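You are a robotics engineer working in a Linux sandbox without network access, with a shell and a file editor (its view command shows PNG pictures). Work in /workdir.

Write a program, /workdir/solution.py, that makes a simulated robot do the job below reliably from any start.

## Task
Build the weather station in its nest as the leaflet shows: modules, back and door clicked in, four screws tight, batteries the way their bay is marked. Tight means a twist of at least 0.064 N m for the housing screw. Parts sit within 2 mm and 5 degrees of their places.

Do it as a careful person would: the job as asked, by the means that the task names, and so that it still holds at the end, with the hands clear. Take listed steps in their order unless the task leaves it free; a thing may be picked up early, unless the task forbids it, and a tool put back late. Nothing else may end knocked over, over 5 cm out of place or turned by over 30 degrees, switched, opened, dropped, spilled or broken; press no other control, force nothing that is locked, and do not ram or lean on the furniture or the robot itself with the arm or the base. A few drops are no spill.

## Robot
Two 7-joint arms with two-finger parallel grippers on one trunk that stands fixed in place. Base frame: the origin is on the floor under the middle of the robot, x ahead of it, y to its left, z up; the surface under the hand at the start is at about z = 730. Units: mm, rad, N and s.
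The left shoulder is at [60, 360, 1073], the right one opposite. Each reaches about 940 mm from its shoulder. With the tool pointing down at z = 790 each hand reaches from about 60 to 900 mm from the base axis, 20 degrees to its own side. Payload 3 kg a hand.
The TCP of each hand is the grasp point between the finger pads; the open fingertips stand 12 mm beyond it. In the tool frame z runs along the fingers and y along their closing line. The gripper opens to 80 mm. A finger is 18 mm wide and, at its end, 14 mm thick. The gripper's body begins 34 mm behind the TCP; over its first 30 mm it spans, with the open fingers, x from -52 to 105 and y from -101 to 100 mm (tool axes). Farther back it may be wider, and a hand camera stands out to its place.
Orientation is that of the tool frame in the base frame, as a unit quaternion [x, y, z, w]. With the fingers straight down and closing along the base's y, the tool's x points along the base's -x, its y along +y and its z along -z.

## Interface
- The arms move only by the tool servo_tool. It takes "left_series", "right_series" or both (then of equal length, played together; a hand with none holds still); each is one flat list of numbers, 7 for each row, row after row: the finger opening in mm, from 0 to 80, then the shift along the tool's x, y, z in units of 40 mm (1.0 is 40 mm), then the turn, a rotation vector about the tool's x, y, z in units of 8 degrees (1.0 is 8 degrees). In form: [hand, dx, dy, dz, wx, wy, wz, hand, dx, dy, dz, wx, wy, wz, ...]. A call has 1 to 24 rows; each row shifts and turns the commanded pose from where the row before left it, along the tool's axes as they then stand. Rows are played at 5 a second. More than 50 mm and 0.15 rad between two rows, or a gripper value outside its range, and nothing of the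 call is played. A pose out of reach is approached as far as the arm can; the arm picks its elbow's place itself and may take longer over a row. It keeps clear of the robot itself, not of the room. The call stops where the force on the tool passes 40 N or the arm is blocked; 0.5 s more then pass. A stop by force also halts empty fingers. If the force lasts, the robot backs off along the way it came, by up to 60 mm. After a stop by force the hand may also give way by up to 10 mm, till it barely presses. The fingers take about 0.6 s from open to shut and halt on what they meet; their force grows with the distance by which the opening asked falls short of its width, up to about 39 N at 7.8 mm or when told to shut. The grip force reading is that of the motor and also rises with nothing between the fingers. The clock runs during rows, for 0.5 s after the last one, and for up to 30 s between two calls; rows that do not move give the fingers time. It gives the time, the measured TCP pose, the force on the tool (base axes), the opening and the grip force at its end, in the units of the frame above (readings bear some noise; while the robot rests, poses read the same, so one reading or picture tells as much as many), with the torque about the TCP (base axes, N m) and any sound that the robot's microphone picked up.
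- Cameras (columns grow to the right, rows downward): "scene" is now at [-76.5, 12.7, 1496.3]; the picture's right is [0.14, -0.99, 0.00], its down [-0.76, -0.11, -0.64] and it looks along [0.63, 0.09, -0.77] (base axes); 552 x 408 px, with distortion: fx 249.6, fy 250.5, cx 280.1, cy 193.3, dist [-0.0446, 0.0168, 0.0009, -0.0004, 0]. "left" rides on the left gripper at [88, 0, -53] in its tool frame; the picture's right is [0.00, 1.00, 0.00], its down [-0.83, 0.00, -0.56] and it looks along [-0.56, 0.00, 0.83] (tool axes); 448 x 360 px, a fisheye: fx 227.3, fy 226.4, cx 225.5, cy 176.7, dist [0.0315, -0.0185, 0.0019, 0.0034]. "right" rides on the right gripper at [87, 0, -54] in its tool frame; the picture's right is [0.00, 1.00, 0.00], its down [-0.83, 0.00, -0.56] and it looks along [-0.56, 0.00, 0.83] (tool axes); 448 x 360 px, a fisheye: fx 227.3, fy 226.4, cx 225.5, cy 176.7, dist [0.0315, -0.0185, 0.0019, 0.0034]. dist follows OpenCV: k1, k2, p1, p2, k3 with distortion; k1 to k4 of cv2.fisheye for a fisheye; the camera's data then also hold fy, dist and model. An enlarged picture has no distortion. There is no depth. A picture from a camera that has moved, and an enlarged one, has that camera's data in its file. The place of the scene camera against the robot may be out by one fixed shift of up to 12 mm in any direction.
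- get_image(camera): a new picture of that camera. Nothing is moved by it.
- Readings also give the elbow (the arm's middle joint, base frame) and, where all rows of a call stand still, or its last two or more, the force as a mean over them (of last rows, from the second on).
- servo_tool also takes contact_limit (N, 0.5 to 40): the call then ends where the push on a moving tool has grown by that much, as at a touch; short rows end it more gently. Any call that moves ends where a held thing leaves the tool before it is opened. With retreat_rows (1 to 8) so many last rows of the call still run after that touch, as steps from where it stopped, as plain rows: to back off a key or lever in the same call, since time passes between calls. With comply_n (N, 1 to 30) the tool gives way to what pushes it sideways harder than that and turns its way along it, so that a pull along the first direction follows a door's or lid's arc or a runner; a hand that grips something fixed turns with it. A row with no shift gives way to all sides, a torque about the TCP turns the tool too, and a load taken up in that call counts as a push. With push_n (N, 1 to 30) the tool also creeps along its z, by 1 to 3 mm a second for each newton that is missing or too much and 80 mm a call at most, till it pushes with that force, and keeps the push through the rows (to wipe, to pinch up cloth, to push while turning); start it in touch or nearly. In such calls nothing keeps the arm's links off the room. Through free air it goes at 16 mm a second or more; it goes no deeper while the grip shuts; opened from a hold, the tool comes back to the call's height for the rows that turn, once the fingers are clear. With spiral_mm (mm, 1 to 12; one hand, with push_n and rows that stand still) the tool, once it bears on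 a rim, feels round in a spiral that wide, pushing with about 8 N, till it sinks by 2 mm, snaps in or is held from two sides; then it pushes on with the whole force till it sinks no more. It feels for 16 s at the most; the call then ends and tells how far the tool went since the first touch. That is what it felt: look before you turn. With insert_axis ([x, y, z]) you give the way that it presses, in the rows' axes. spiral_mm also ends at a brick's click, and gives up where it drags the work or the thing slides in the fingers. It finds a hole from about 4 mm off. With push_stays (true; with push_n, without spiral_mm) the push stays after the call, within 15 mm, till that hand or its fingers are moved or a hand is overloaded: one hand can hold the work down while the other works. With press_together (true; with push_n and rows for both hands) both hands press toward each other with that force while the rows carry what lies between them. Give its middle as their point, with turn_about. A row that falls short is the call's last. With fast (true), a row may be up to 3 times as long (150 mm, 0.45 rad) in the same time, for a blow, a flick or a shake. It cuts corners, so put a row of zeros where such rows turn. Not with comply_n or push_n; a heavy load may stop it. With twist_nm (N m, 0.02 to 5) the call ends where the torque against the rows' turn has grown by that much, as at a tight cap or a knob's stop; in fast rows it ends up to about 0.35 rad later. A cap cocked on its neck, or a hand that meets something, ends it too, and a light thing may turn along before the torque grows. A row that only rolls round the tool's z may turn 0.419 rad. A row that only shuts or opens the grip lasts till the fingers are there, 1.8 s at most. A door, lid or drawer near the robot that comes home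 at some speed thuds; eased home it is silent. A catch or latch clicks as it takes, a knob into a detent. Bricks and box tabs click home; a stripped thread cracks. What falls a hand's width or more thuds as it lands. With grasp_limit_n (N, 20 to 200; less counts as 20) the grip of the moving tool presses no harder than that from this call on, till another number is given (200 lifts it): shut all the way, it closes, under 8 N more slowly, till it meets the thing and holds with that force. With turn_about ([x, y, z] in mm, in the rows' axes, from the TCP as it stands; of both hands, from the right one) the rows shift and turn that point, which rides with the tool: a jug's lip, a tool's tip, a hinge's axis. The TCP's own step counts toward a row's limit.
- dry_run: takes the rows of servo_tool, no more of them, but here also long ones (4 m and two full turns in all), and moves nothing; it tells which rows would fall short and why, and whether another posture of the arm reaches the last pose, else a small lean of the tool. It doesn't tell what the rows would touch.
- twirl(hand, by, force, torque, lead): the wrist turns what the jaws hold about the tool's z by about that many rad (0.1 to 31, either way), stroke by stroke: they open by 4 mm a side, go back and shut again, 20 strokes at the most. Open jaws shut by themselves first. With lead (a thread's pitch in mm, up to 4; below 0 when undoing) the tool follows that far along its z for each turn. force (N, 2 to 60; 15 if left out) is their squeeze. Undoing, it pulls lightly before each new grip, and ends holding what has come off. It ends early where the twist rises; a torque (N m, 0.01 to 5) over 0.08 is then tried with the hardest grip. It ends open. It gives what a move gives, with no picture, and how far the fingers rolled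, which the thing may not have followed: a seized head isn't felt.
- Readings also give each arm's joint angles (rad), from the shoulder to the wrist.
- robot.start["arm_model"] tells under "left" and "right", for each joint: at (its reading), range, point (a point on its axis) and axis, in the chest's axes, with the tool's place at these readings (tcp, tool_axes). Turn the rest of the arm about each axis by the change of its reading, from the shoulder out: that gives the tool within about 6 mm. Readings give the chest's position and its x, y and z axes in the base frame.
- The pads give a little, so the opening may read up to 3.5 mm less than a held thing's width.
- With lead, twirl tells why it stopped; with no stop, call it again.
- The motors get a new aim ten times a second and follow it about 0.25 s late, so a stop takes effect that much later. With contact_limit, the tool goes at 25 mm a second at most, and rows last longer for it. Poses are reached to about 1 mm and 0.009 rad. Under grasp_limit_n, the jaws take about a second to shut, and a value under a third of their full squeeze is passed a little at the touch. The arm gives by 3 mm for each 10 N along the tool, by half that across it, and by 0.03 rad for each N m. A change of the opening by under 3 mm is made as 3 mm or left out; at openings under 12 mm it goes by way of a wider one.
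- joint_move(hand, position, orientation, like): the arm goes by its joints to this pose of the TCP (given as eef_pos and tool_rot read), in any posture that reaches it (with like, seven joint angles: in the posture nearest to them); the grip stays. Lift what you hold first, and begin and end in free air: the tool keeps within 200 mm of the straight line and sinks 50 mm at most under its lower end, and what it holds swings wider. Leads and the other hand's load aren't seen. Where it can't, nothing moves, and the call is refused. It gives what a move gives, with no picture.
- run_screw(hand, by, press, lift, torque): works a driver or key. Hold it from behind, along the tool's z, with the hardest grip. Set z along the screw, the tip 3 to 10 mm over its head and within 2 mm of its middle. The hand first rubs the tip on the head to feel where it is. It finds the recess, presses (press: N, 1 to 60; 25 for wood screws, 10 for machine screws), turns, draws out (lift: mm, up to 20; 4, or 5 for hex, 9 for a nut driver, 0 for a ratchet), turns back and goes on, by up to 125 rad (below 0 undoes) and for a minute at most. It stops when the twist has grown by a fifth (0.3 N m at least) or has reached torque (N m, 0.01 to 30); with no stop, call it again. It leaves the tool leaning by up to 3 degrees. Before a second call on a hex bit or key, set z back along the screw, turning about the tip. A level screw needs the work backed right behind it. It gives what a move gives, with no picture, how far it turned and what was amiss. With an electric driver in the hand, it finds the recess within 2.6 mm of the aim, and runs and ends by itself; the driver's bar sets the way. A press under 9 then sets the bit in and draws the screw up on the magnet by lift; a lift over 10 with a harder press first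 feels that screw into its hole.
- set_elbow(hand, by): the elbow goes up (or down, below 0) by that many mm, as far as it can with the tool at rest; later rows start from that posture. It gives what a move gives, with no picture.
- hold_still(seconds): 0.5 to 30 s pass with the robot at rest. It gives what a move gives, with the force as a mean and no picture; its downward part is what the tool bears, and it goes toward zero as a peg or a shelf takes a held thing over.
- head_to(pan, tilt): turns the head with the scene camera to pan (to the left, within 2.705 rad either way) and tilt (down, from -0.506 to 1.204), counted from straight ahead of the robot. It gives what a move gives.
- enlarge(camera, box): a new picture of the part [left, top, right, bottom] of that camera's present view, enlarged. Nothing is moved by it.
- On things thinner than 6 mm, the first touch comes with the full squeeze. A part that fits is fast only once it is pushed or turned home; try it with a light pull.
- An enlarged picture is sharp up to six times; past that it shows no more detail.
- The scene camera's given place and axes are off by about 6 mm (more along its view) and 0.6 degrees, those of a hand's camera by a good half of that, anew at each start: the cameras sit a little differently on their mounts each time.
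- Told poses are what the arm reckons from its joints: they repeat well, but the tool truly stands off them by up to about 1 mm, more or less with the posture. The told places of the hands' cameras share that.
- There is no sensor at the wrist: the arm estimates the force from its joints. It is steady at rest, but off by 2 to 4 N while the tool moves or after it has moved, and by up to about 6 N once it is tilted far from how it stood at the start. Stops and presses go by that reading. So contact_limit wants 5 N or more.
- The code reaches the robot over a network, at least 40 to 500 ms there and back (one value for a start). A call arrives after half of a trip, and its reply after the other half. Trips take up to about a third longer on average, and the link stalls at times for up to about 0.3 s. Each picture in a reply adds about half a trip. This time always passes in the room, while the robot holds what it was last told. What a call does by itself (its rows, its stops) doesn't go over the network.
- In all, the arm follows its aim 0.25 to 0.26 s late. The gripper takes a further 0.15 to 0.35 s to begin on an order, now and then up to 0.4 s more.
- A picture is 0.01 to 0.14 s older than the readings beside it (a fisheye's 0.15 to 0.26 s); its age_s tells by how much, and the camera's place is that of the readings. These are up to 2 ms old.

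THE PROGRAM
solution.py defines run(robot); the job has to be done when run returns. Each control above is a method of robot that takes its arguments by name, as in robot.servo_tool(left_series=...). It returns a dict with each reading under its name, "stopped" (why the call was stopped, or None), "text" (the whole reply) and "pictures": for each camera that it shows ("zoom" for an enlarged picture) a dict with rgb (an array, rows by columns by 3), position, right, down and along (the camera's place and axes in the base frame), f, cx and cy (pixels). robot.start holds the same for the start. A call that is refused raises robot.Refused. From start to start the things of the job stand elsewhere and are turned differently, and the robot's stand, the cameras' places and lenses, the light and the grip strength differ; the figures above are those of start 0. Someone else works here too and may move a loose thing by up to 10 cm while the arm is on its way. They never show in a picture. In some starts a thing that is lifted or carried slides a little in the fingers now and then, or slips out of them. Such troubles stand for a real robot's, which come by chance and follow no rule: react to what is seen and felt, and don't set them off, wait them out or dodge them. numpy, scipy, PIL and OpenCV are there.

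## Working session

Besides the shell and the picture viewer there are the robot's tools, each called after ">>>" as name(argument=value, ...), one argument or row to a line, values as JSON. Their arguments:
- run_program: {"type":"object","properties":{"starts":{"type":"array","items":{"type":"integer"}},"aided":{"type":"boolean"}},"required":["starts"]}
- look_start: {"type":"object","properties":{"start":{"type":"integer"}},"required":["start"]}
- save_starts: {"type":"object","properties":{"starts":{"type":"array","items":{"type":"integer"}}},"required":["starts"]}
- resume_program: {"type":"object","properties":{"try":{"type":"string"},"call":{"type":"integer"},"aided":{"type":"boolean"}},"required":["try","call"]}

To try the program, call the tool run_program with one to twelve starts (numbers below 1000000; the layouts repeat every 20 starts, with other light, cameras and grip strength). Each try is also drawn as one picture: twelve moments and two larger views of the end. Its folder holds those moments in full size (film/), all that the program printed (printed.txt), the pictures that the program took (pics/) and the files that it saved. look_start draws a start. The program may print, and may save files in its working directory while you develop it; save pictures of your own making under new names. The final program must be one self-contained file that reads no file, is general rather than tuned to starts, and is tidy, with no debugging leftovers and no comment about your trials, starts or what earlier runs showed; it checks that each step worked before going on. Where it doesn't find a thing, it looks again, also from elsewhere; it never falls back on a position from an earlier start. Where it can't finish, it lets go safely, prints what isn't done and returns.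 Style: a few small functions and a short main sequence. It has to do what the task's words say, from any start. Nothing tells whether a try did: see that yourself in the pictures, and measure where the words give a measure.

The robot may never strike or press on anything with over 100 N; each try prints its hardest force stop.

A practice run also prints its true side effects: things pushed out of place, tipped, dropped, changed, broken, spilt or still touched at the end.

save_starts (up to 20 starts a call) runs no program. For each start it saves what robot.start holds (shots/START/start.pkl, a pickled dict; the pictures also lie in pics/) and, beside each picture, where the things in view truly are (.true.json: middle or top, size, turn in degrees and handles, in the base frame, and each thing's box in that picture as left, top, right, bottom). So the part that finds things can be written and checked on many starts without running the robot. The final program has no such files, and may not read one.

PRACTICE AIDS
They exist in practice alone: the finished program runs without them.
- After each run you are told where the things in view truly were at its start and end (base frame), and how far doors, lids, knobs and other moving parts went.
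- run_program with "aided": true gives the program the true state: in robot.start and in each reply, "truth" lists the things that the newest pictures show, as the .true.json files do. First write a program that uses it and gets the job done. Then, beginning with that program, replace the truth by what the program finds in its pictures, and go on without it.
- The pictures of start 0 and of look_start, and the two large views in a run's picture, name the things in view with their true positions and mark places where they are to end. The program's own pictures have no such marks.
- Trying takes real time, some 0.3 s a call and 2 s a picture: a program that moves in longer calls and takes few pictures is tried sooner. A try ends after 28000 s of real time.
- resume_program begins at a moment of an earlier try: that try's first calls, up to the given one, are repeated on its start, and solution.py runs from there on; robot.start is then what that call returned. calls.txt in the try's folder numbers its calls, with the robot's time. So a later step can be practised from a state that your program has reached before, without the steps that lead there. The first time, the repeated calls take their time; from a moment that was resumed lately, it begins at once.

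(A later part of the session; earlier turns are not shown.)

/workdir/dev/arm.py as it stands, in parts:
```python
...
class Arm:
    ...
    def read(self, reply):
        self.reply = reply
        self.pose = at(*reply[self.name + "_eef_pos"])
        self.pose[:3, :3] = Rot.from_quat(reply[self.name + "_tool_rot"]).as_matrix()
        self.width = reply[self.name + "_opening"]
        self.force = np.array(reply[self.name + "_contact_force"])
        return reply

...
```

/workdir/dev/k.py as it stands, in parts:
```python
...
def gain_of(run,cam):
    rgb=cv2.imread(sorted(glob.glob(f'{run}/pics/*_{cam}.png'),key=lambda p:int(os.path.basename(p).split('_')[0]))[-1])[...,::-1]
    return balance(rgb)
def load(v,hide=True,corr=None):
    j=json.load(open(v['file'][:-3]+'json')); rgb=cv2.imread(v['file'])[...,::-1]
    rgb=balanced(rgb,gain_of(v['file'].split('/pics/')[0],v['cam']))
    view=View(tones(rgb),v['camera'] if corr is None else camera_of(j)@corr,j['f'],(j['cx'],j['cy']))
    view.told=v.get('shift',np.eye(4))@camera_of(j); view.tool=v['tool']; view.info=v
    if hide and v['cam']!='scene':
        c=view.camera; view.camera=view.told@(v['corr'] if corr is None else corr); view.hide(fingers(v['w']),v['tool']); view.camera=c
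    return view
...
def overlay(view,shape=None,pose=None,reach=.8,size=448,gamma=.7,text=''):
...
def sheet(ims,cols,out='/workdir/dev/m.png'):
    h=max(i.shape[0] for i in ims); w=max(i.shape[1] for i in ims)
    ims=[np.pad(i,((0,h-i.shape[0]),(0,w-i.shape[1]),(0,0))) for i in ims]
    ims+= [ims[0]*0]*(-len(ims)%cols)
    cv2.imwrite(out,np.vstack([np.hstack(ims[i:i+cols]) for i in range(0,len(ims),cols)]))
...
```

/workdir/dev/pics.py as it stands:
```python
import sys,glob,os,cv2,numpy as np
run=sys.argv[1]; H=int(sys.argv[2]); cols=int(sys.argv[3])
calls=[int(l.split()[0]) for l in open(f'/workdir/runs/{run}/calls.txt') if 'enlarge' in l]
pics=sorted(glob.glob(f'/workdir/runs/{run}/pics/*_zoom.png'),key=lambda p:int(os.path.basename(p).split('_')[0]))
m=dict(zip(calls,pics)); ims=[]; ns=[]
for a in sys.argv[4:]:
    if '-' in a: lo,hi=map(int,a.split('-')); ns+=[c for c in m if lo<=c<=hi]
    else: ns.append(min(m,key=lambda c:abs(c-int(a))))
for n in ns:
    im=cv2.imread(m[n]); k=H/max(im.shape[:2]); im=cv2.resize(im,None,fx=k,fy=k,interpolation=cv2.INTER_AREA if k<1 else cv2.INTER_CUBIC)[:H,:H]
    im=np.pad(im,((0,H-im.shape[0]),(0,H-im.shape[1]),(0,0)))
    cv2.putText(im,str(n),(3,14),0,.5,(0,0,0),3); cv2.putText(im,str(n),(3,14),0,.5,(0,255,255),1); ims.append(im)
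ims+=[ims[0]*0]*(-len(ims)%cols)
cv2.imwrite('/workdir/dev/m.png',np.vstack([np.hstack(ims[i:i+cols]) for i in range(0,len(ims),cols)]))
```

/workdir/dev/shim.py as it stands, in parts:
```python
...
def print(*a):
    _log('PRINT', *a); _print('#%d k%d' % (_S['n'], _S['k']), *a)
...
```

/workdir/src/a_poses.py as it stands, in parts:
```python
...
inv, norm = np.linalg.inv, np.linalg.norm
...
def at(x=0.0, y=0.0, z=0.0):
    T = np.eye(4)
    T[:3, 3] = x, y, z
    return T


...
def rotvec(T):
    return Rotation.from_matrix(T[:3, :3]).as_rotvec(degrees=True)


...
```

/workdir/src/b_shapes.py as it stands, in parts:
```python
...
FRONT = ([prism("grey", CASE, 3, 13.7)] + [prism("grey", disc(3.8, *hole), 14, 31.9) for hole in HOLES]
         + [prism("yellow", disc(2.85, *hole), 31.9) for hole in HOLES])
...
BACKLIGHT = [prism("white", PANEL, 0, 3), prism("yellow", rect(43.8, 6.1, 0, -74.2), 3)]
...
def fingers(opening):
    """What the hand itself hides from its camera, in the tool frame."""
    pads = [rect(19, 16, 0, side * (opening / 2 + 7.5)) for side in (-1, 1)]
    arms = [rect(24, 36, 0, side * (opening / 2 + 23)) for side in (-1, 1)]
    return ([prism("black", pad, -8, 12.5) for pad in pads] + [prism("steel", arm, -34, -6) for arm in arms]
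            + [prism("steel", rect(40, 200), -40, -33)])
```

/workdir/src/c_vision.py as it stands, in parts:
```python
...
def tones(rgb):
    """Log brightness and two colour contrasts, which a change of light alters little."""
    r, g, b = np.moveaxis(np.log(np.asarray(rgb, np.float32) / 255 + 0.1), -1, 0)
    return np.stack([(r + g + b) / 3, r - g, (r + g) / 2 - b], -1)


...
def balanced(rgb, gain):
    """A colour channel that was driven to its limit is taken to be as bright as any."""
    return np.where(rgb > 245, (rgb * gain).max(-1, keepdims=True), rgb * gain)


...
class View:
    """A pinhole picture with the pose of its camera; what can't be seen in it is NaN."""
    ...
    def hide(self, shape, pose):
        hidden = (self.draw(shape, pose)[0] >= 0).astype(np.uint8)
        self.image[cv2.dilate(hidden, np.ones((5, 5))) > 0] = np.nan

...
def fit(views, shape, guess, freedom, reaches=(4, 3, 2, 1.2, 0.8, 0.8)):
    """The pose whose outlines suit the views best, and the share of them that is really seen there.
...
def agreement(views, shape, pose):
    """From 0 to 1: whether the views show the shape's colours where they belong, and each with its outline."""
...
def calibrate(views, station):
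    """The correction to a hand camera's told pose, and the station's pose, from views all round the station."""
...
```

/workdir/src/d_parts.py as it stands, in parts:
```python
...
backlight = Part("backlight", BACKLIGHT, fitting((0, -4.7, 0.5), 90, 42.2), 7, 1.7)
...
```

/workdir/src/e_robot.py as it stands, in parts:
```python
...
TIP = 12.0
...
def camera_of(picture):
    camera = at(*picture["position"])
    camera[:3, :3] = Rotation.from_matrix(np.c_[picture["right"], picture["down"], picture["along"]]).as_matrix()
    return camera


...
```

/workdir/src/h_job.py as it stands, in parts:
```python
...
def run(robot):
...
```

View /workdir/dev/m.png

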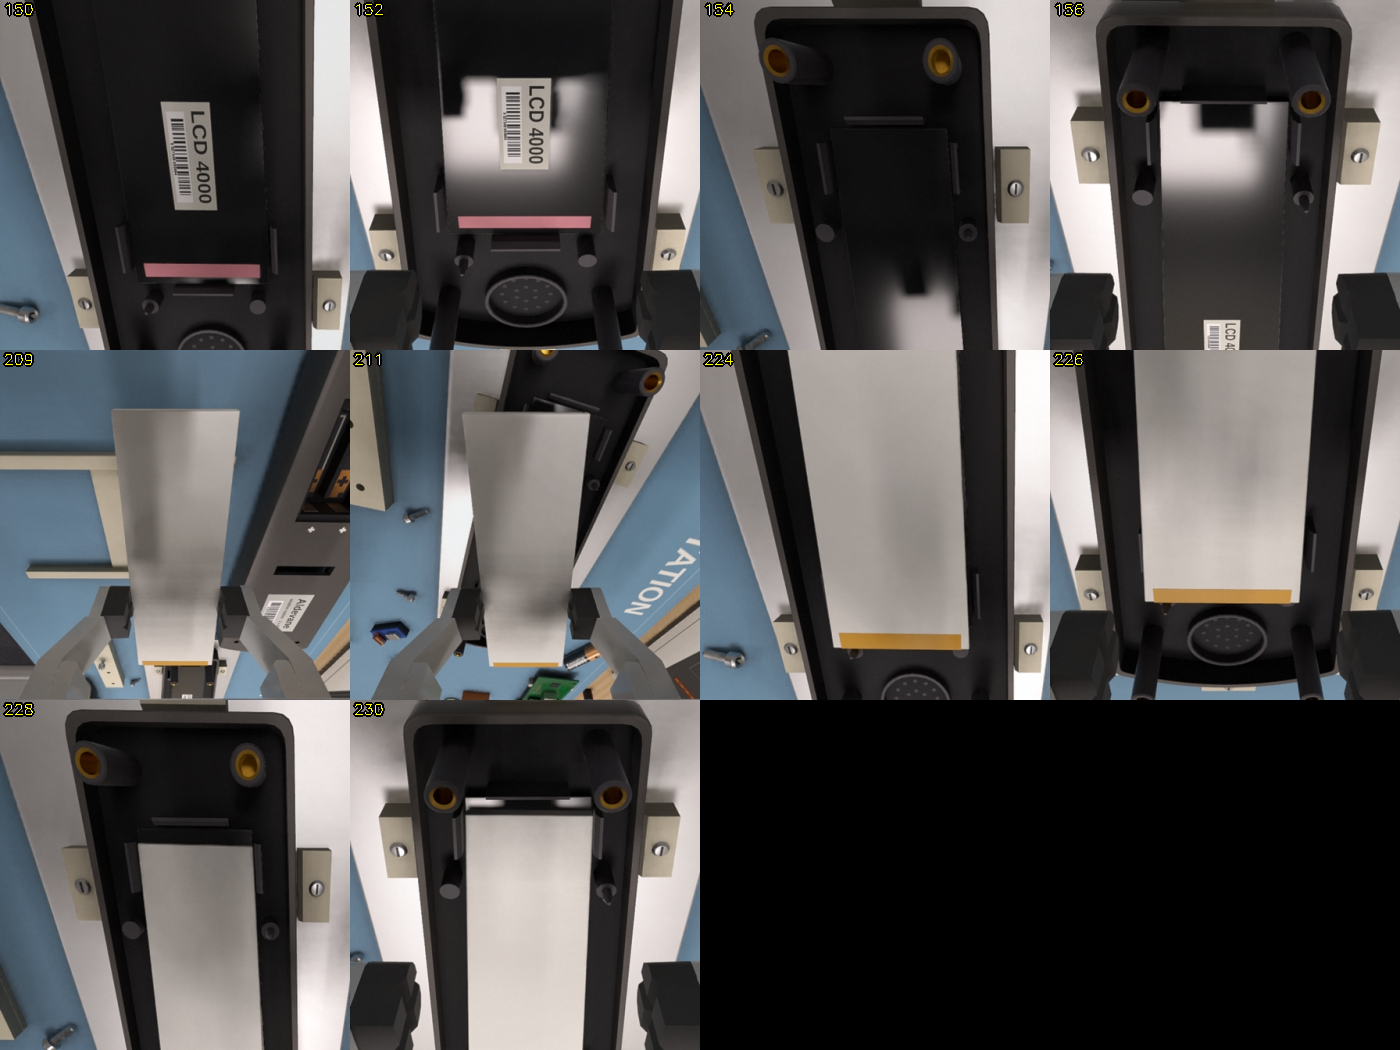

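```bash
cd /workdir && cat > dev/raw.py <<'EOF'
exec(open('/workdir/dev/k.py').read())
class Raw:
    """pictures of a run of the final build"""
    def __init__(s,run):
        s.run=f'/workdir/runs/{run}'
        calls=[int(l.split()[0]) for l in open(f'{s.run}/calls.txt') if 'enlarge' in l]
        pics=sorted(glob.glob(f'{s.run}/pics/*_zoom.png'),key=lambda p:int(os.path.basename(p).split('_')[0]))
        s.m=dict(zip(calls,pics)); s.corr={}; s.mount={}
        start=json.load(open(glob.glob(f'{s.run}/pics/*_left.json')[0]))
    def view(s,n,cam,corr=True):
        j=json.load(open(s.m[n][:-3]+'json')); rgb=cv2.imread(s.m[n])[...,::-1]
        return View(tones(balanced(rgb,gain_of(s.run,cam))),camera_of(j)@(s.corr.get(cam,np.eye(4)) if corr else np.eye(4)),j['f'],(j['cx'],j['cy']))
    def calib(s,x,y):
        ns=[n for n in sorted(s.m) if n>8]
        for cam,k in (('left',1),('right',14)):
            V=[s.view(n,cam,False) for n in ns[k:k+12]]
            c,st=calibrate(V,at(x,y,745)); s.corr[cam]=c; print(cam,c[:3,3],rotvec(c),st[:3,3],fit(V,FRONT,st,np.ones(6))[1])
        return st
EOF
cat > dev/z9.py <<'EOF'
exec(open('/workdir/dev/raw.py').read())
r=Raw('062_start501'); st=r.calib(618,75)
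print(json.load(open(r.m[209][:-3]+'json')))
print(sorted(os.listdir(r.run+'/pics'))[:12])
EOF
python3 dev/z9.py
```

```text
left [-0.19 -0.22 -3.44] [-0.17  0.27  0.07] [617.57  74.56 745.  ] 0.7790763968072976
right [-2.1  -0.68  1.66] [-0.15 -0.16 -0.14] [618.66  75.59 745.  ] 0.7666850523993382
{'position': [600.0, 431.3, 858.2], 'right': [1.0, -0.0, -0.0053], 'down': [0.003, -0.8246, 0.5658], 'along': [-0.0045, -0.5658, -0.8246], 'f': 271.7, 'cx': 224.6, 'cy': 222.2, 'age_s': 0.175}
['000_left.json', '000_left.png', '000_right.json', '000_right.png', '000_scene.json', '000_scene.png', '002_scene.json', '002_scene.png', '003_left.json', '003_left.png', '004_right.json', '004_right.png']
```

```bash
cd /workdir && cat > dev/z9.py <<'EOF'
exec(open('/workdir/dev/raw.py').read())
r=Raw('062_start501'); st=r.calib(618,75)
V=[r.view(n,'left') for n in (178,180,182,184)]
st,q=fit(V,FRONT,st,np.array([3,3,1.5,.2,.2,1])); print(st[:3,3],q)
goal=st@at(0,15,6.5)
V=[r.view(n,'left') for n in (224,226,228,230)]
for dy in (-9,-6,-3,0,3):
  for dz in (0,3):
    p,q=fit(V,BACKLIGHT,goal@at(0,dy,dz),np.array([2,2,1.5,1,1,2])); print(dy,dz,(inv(goal)@p)[:3,3],rotvec(inv(goal)@p),'%.2f'%q,'%.2f'%agreement(V,BACKLIGHT,p))
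# in hand
j=json.load(open(r.m[209][:-3]+'json'))
mount=np.eye(4); mount[:3,3]=(88,0,-53); mount[:3,:3]=Rotation.from_matrix(np.c_[(0,1,0),(-.8274,0,-.5616),(-.5616,0,.8274)]).as_matrix()
ims=[]
for n in (209,211):
    v=r.view(n,'left'); v.camera=mount@r.corr['left']; v.hide(fingers(42.2),at())
    for g in backlight.grips:
        held=at(z=TIP)@inv(g.tips)
        if (held@[0,76,0,1])[0]>0: continue
        for dx in (-9,-6,-3,0,3,6,9):
            p,q=fit([v],BACKLIGHT,at(dx)@held,np.array([0.4, 0.2, 1.2, 0.4, 2, 0.6]))
            s=at(z=-TIP)@p@g.tips; print(n,dx,s[:3,3],rotvec(s),'%.2f'%q,'%.2f'%agreement([v],BACKLIGHT,p))
            if dx==0: ims.append(overlay(v,BACKLIGHT,p,size=600))
sheet(ims,2)
EOF
python3 dev/z9.py
```

```text
left [-0.19 -0.22 -3.44] [-0.17  0.27  0.07] [617.57  74.56 745.  ] 0.7790763968072976
right [-2.1  -0.68  1.66] [-0.15 -0.16 -0.14] [618.66  75.59 745.  ] 0.7666850523993382Traceback (most recent call last):
  File "/workdir/dev/z9.py", line 3, in <module>
    V=[r.view(n,'left') for n in (178,180,182,184)]
       ~~~~~~^^^^^^^^^^
  File "<string>", line 11, in view
KeyError: 178
```

View /workdir/dev/m.png

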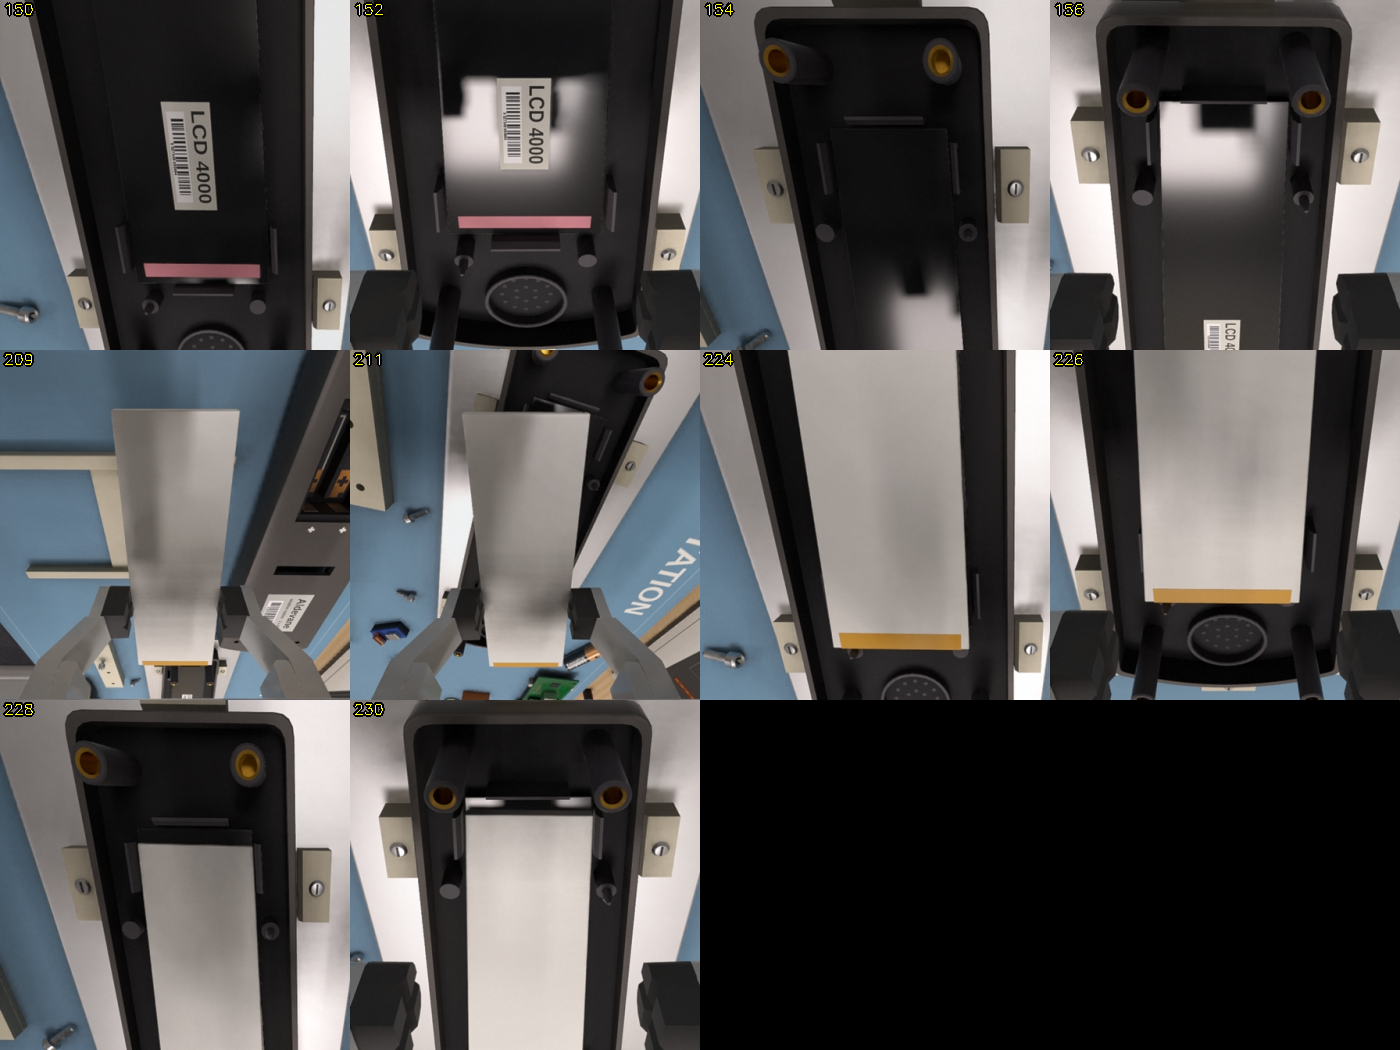

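```bash
cd /workdir && sed -i 's/(178,180,182,184)/(179,181,183,185)/' dev/z9.py && python3 dev/z9.py
```

```text
left [-0.19 -0.22 -3.44] [-0.17  0.27  0.07] [617.57  74.56 745.  ] 0.7790763968072976
right [-2.1  -0.68  1.66] [-0.15 -0.16 -0.14] [618.66  75.59 745.  ] 0.7666850523993382
[617.03  74.79 745.19] 0.8519417475728155
-9 0 [-0.4  -4.89  3.55] [-1.57 -0.   -0.84] 0.91 0.91
-9 3 [-0.39 -4.88  3.6 ] [-1.53 -0.05 -0.84] 0.92 0.91
-6 0 [-0.4  -4.89  3.55] [-1.57 -0.01 -0.84] 0.91 0.91
-6 3 [-0.39 -4.87  3.61] [-1.53 -0.05 -0.84] 0.92 0.91
-3 0 [-0.4  -4.88  3.56] [-1.57 -0.01 -0.84] 0.92 0.91
-3 3 [-0.39 -4.87  3.61] [-1.53 -0.06 -0.84] 0.92 0.92
0 0 [-0.45  1.19  1.98] [-1.93 -0.06 -0.83] 0.74 0.54
0 3 [-0.39 -4.86  3.62] [-1.54 -0.06 -0.84] 0.92 0.92
3 0 [-0.45  1.21  1.98] [-1.95 -0.07 -0.83] 0.74 0.54
3 3 [-0.45  1.21  2.01] [-1.92 -0.09 -0.83] 0.74 0.54
209 -9 [-9.24 -0.64 -4.2 ] [ 0.3  -7.64 -3.17] 0.31 0.07
209 -6 [-6.1  -0.52 -2.99] [ 0.24 -6.67 -3.37] 0.27 0.07
209 -3 [-2.95 -0.44 -1.41] [ 0.17 -5.28 -3.49] 0.21 0.06
209 0 [-0.51 -0.53 -1.62] [ 0.21 -5.26 -3.57] 0.24 0.18
209 3 [ 2.92 -0.46 -0.8 ] [ 0.16 -4.64 -3.77] 0.24 0.06
209 6 [ 5.67 -0.5   1.57] [ 0.03  1.91 -2.57] 0.20 0.15
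209 9 [ 9.79 -0.51  2.13] [ 0.05  0.25 -2.96] 0.20 0.16
211 -9 [-9.19  0.22  0.65] [-0.08 -4.97  1.1 ] 0.10 0.09
211 -6 [-6.12  0.3   0.74] [-0.1  -4.98  1.17] 0.10 0.11
211 -3 [-3.08 -0.13 -2.16] [ 0.02 -1.52 -0.28] 0.07 0.04
211 0 [-0.26 -0.01 -1.92] [-0.01 -0.47 -0.27] 0.09 0.08
211 3 [ 2.88  0.   -2.28] [-0.   -0.64 -0.19] 0.09 0.05
211 6 [6.19 0.05 0.26] [-0.05  0.97  0.14] 0.14 0.04
211 9 [10.    0.06  1.74] [-0.07 -1.19  0.15] 0.17 0.12
```

>>> save_starts(
  starts=[501,504,506,510],
)

```text
shots/501: start.pkl, pics/000_scene.true.json, pics/000_right.true.json, pics/000_left.true.json
shots/504: start.pkl, pics/000_scene.true.json, pics/000_right.true.json, pics/000_left.true.json
shots/506: start.pkl, pics/000_scene.true.json, pics/000_right.true.json, pics/000_left.true.json
shots/510: start.pkl, pics/000_scene.true.json, pics/000_right.true.json, pics/000_left.true.json
```

```bash
cd /workdir && cat >> dev/raw.py <<'EOF'
    def mounts(s):
        S=pickle.load(open('/workdir/shots/%s/start.pkl'%s.run.split('start')[-1],'rb'))
        for c in ('left','right'):
            T=at(*S[c+'_eef_pos']); T[:3,:3]=Rotation.from_quat(S[c+'_tool_rot']).as_matrix()
            s.mount[c]=inv(T)@camera_of(S['pictures'][c])
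    def tool(s,n,cam):
        return s.view(n,cam,False).camera@inv(s.mount[cam])
EOF
cat > dev/z9.py <<'EOF'
exec(open('/workdir/dev/raw.py').read())
r=Raw('062_start501'); st=r.calib(618,75); r.mounts(); mount=r.mount['left']; print(mount)
ims=[]
for n in (209,211):
    print(r.tool(n,'left'))
    v=r.view(n,'left'); v.camera=mount@r.corr['left']; v.hide(fingers(42.2),at())
    for g in backlight.grips:
        held=at(z=TIP)@inv(g.tips)
        if (held@[0,76,0,1])[0]<0: continue
        for dx in (-9,-6,-3,0,3,6,9):
            p,q=fit([v],BACKLIGHT,at(dx)@held,np.array([0.4, 0.2, 1.2, 0.4, 2, 0.6]))
            s=at(z=-TIP)@p@g.tips; print(n,dx,s[:3,3],rotvec(s),'%.2f'%q,'%.2f'%agreement([v],BACKLIGHT,p))
            if dx==0: ims.append(overlay(v,BACKLIGHT,p,size=600))
sheet(ims,2)
EOF
python3 dev/z9.py
```

```text
left [-0.19 -0.22 -3.44] [-0.17  0.27  0.07] [617.57  74.56 745.  ] 0.7790763968072976
right [-2.1  -0.68  1.66] [-0.15 -0.16 -0.14] [618.66  75.59 745.  ] 0.7666850523993382
[[ -0.    -0.83  -0.56  86.8 ]
 [  1.    -0.    -0.    -0.2 ]
 [  0.    -0.56   0.83 -53.5 ]
 [  0.     0.     0.     1.  ]]
[[ -0.     1.    -0.01 599.96]
 [  1.     0.    -0.01 344.19]
 [ -0.01  -0.01  -1.   805.2 ]
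 [  0.     0.     0.     1.  ]]
209 -9 [-8.77  0.14 -0.15] [-0.1   2.53 -0.32] 0.68 0.69
209 -6 [-5.76  0.01 -0.4 ] [-0.08  1.76 -0.18] 0.69 0.70
209 -3 [-2.77 -0.09 -0.66] [-0.07  1.   -0.07] 0.74 0.75
209 0 [ 0.48 -0.16 -0.9 ] [-0.05  0.11  0.02] 0.91 0.91
209 3 [ 2.65 -0.18 -1.04] [-0.2  -0.46  0.03] 0.77 0.77
209 6 [ 5.8   0.05 -1.28] [-0.24 -1.4  -0.27] 0.62 0.63
209 9 [ 8.76  0.22 -1.38] [-0.21 -2.35 -0.5 ] 0.59 0.62
[[ -0.26   0.97  -0.   618.56]
 [  0.97   0.26  -0.    84.49]
 [ -0.    -0.    -1.   803.58]
 [  0.     0.     0.     1.  ]]
211 -9 [-8.78  0.1  -0.05] [-0.11  2.69 -0.26] 0.60 0.61
211 -6 [-5.76  0.02 -0.34] [-0.1   1.91 -0.17] 0.66 0.68
211 -3 [-2.8  -0.09 -0.64] [-0.07  1.16 -0.06] 0.70 0.72
211 0 [ 0.47 -0.17 -0.91] [-0.05  0.28  0.03] 0.89 0.90
211 3 [ 2.82 -0.15 -1.12] [-0.05 -0.31  0.01] 0.79 0.81
211 6 [ 5.63 -0.   -1.38] [-0.18 -1.06 -0.16] 0.68 0.69
211 9 [ 8.84  0.22 -1.64] [-0.13 -2.   -0.41] 0.64 0.66
```

```bash
cd /workdir && grep -n "run_screw" runs/062_start504/calls.txt | tail -2; awk '$1>1900 && $1<2400 && $4=="enlarge"{printf "%s:%d ", $1,$2}' runs/062_start504/calls.txt
```

```text
1367:1367 2042.7 s run_screw
1468:1468 2247.0 s run_screw
1903:2790 1913:2802 1924:2818 1926:2820 1928:2822 1930:2825 1932:2827 1935:2830 1937:2832 1952:2847 1954:2850 1963:2859 1972:2869 1980:2877 1988:2886 1996:2894 2005:2903 2014:2913 2022:2922 2030:2930 2038:2939 2047:2948 2056:2959 2068:2975 2070:2977 2072:2979 2074:2982 2076:2984 2079:2987 2081:2989 2096:3004 2098:3007 2107:3017 2115:3026 2124:3035 2133:3045 2142:3054 2151:3064 2160:3073 2168:3081 2176:3089 2185:3099 2193:3108 2203:3120 2215:3136 2217:3138 2219:3140 2221:3145 2224:3150 2226:3152 2241:3166 2252:3179 2254:3182 2256:3183 2258:3187 2260:3189 2263:3192 2265:3194 2280:3209 2282:3211 2291:3221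 2299:3229 2307:3238 2315:3246 2324:3256 2332:3264 2341:3274 2350:3283 2358:3291 2366:3300 2375:3309 2385:3321 2397:3337 2399:3339 
```

```bash
cd /workdir && awk '$1>1490 && $1<1800{printf "%s%s ", $1, ($4=="enlarge"?"E":"")}' runs/062_start504/calls.txt | tr ' ' '\n' | grep E | tr '\n' ' '; python3 dev/pics.py 062_start504 200 7 1545-1800
```

```text
1503E 1505E 1507E 1509E 1511E 1514E 1516E 1517E 1518E 1519E 1520E 1521E 1522E 1523E 1524E 1525E 1527E 1529E 1531E 1533E 1535E 1538E 1540E 1555E 1557E 1588E 1590E 1592E 1594E 1596E 1598E 1601E 1603E 1615E 1617E 1619E 1621E 1623E 1625E 1627E 1629E 1630E 1631E 1632E 1633E 1634E 1635E 1636E 1637E 1638E 1640E 1642E 1644E 1646E 1648E 1651E 1653E 1668E 1670E 1678E 1686E 1694E 1702E 1710E 1718E 1726E 1734E 1742E 1750E 1759E 1768E 1780E 1782E 1784E 1786E 1788E 1791E 1793E 
```

View /workdir/dev/m.png

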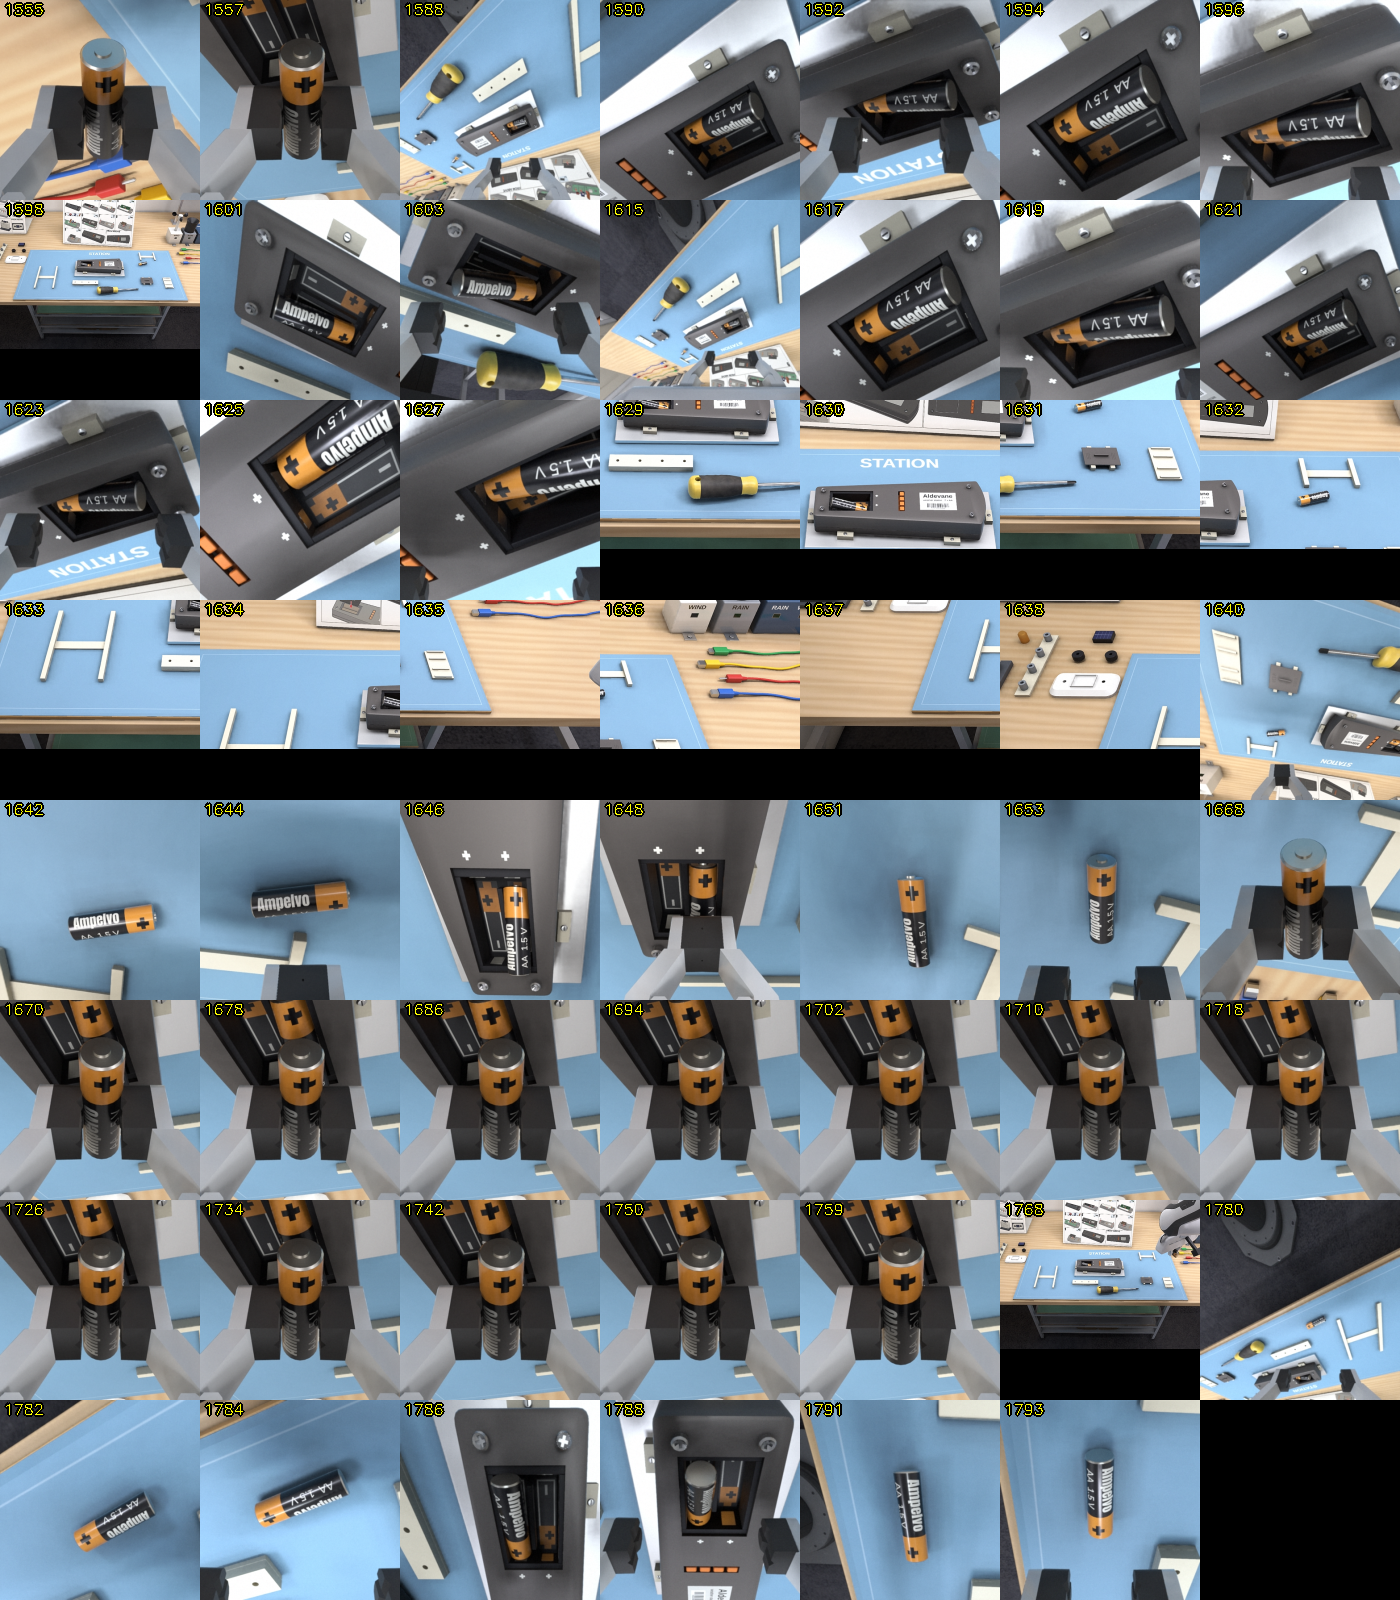

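```bash
cd /workdir && python3 dev/pics.py 062_start504 440 3 1533 1535 1594 1601 1603 1646; sed -n 1555,1590p runs/062_start504/calls.txt | awk '{printf "%s:%s  ", $1,$2}'
```

```text
1555:2371.2  1556:2375.4  1557:2375.5  1558:2376.9  1559:2377.9  1560:2378.9  1561:2379.9  1562:2380.8  1563:2381.8  1564:2382.8  1565:2383.8  1566:2384.7  1567:2385.7  1568:2386.9  1569:2390.7  1570:2391.6  1571:2392.6  1572:2393.6  1573:2395.3  1574:2397.1  1575:2398.9  1576:2400.7  1577:2402.4  1578:2404.2  1579:2406.0  1580:2407.8  1581:2408.7  1582:2409.7  1583:2410.7  1584:2411.7  1585:2412.6  1586:2417.4  1587:2421.2  1588:2421.2  1589:2424.0  1590:2424.0  
```

View /workdir/dev/m.png

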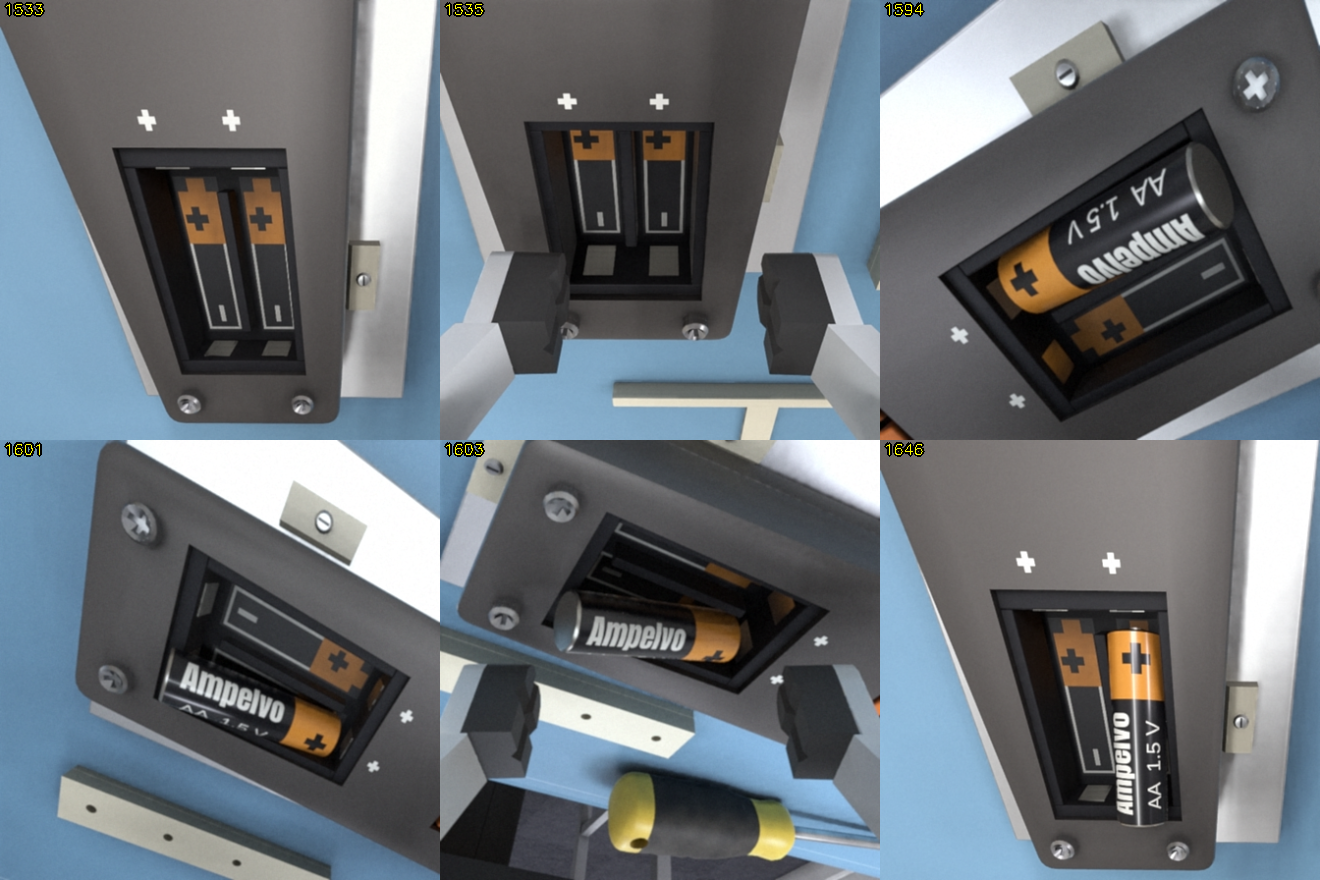

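```bash
cd /workdir && awk '$1>480 && $1<1100 && $4=="enlarge"{printf "%s ", $1}' runs/062_start510/calls.txt
```

```text
483 485 500 502 528 529 530 531 532 533 534 535 536 537 539 541 543 545 547 550 552 567 569 593 594 595 596 597 598 599 600 601 602 604 606 608 610 612 614 616 618 620 623 625 627 629 644 646 656 666 671 682 684 686 688 690 692 694 696 698 701 703 705 707 722 724 749 750 751 752 753 754 755 756 757 758 760 762 764 766 768 770 772 774 777 779 783 785 800 819 862 864 866 869 871 875 877 892 910 953 955 957 960 962 965 967 982 984 1003 1005 1007 1009 1011 1014 1016 1031 1033 1040 1047 1054 1061 1068 1075 1081 1087 1094 
```

View /workdir/runs/062_start510/film.png

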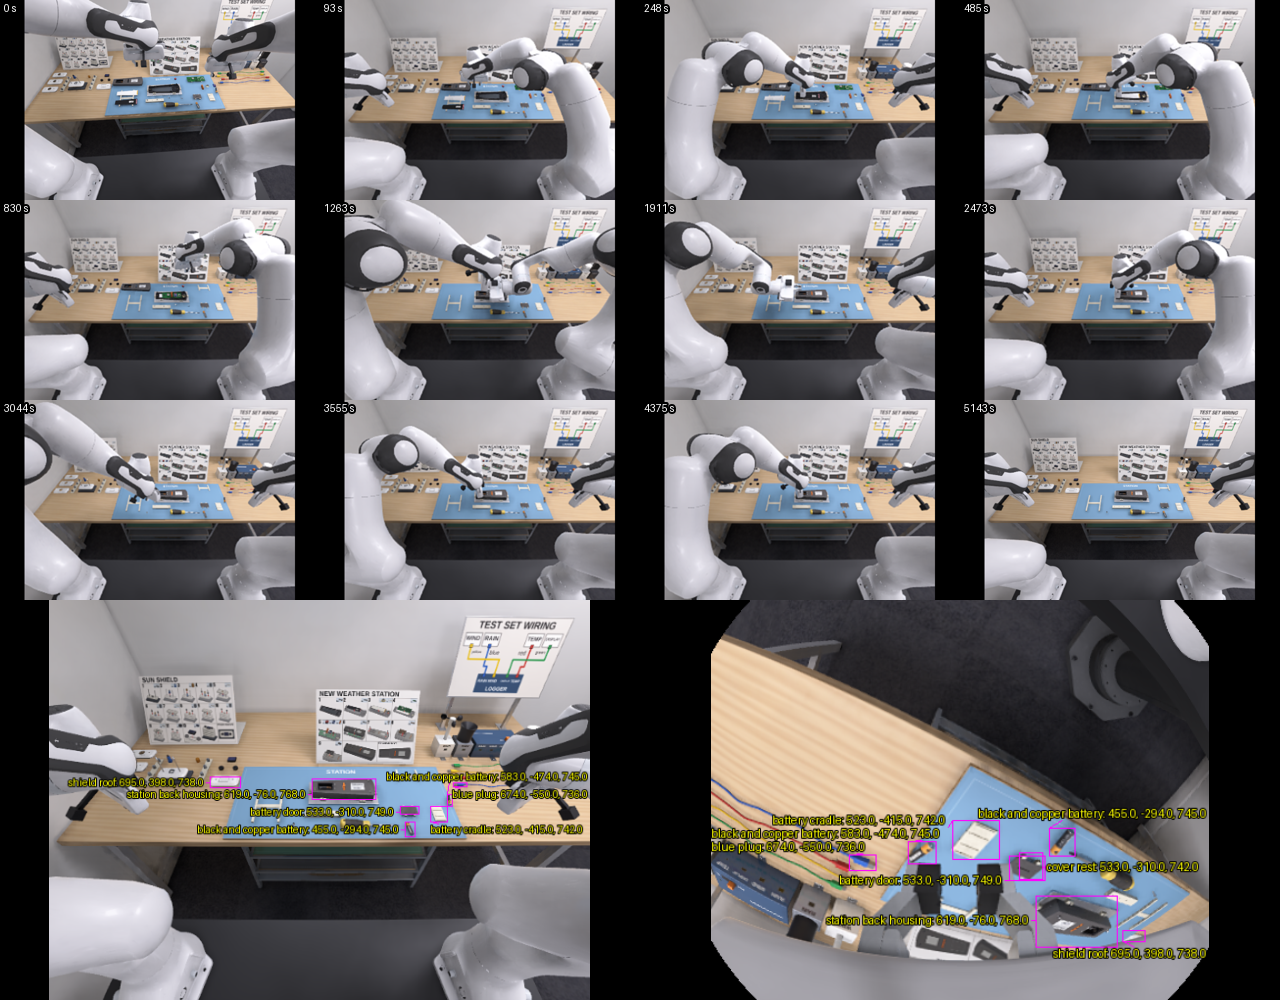

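```bash
cd /workdir && python3 dev/pics.py 062_start510 320 5 1009 1011 1016 1031 1033 1040 1047 1054 1094 1101 1170-1215; awk '$1>1030 && $1<1260 && $4=="enlarge"{printf "%s ", $1}' runs/062_start510/calls.txt
```

```text
1031 1033 1040 1047 1054 1061 1068 1075 1081 1087 1094 1101 1108 1116 1128 1130 1132 1135 1137 1141 1143 1158 1177 1184 1191 1198 1205 1212 1219 1226 1233 1240 1247 1254 
```

View /workdir/dev/m.png

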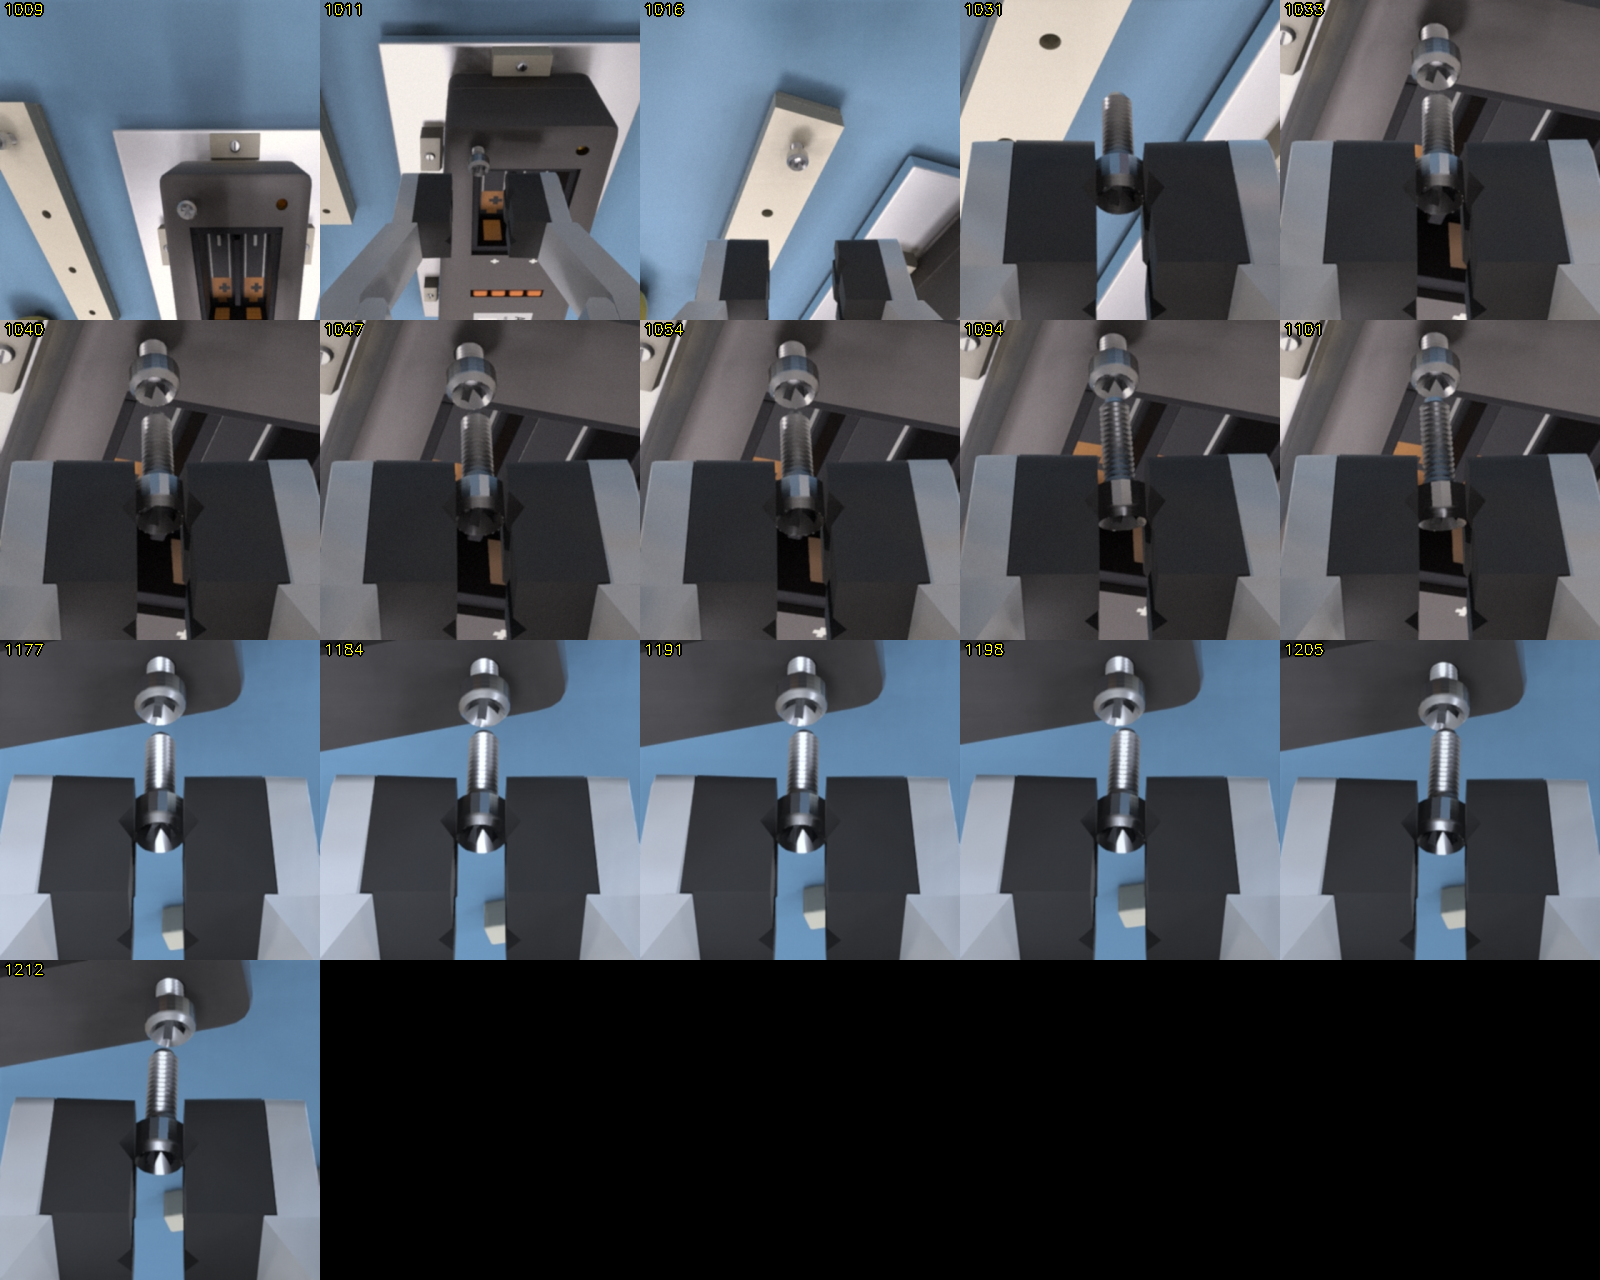

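```bash
cd /workdir && awk '$1>275 && $4=="enlarge"{printf "%s ", $1}' runs/062_start506/calls.txt; python3 - <<'EOF'
import json,glob
for f in sorted(glob.glob('/workdir/shots/*/pics/000_scene.true.json'))[:1]:
    pass
names={}
for f in glob.glob('/workdir/shots/*/pics/*.true.json'):
    j=json.load(open(f)); T=j if isinstance(j,list) else j.get('things',j)
    for t in T: names.setdefault(t['name'],0); names[t['name']]+=1
print(names)
EOF
```

```text
287 289 291 292 293 294 295 296 297 298 299 300 302 304 306 308 310 312 314 316 318 321 323 325 327 342 344 357 359 361 363 365 366 367 368 369 370 371 372 373 374 376 378 380 382 384 387 389 404 406 419 421 423 424 425 426 427 428 429 430 431 432 434 436 438 {'display glass': 72, 'backlight panel': 72, 'speaker': 72, 'main board': 72, 'key block': 72, 'radio module': 72, 'pressure module': 72, 'station back housing': 72, 'housing screw': 171, 'battery door': 72, 'black and copper battery': 144, 'battery cradle': 45, 'screw rack': 36, 'glass rest': 27, 'cover rest': 42, 'cross screwdriver': 21, 'station front housing': 6, 'light blue kit board': 3, 'circuit board rest': 9}
```

```bash
cd /workdir && python3 dev/pics.py 062_start506 480 3 296 302 376 428 434 438
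```

```text
(no output)
```

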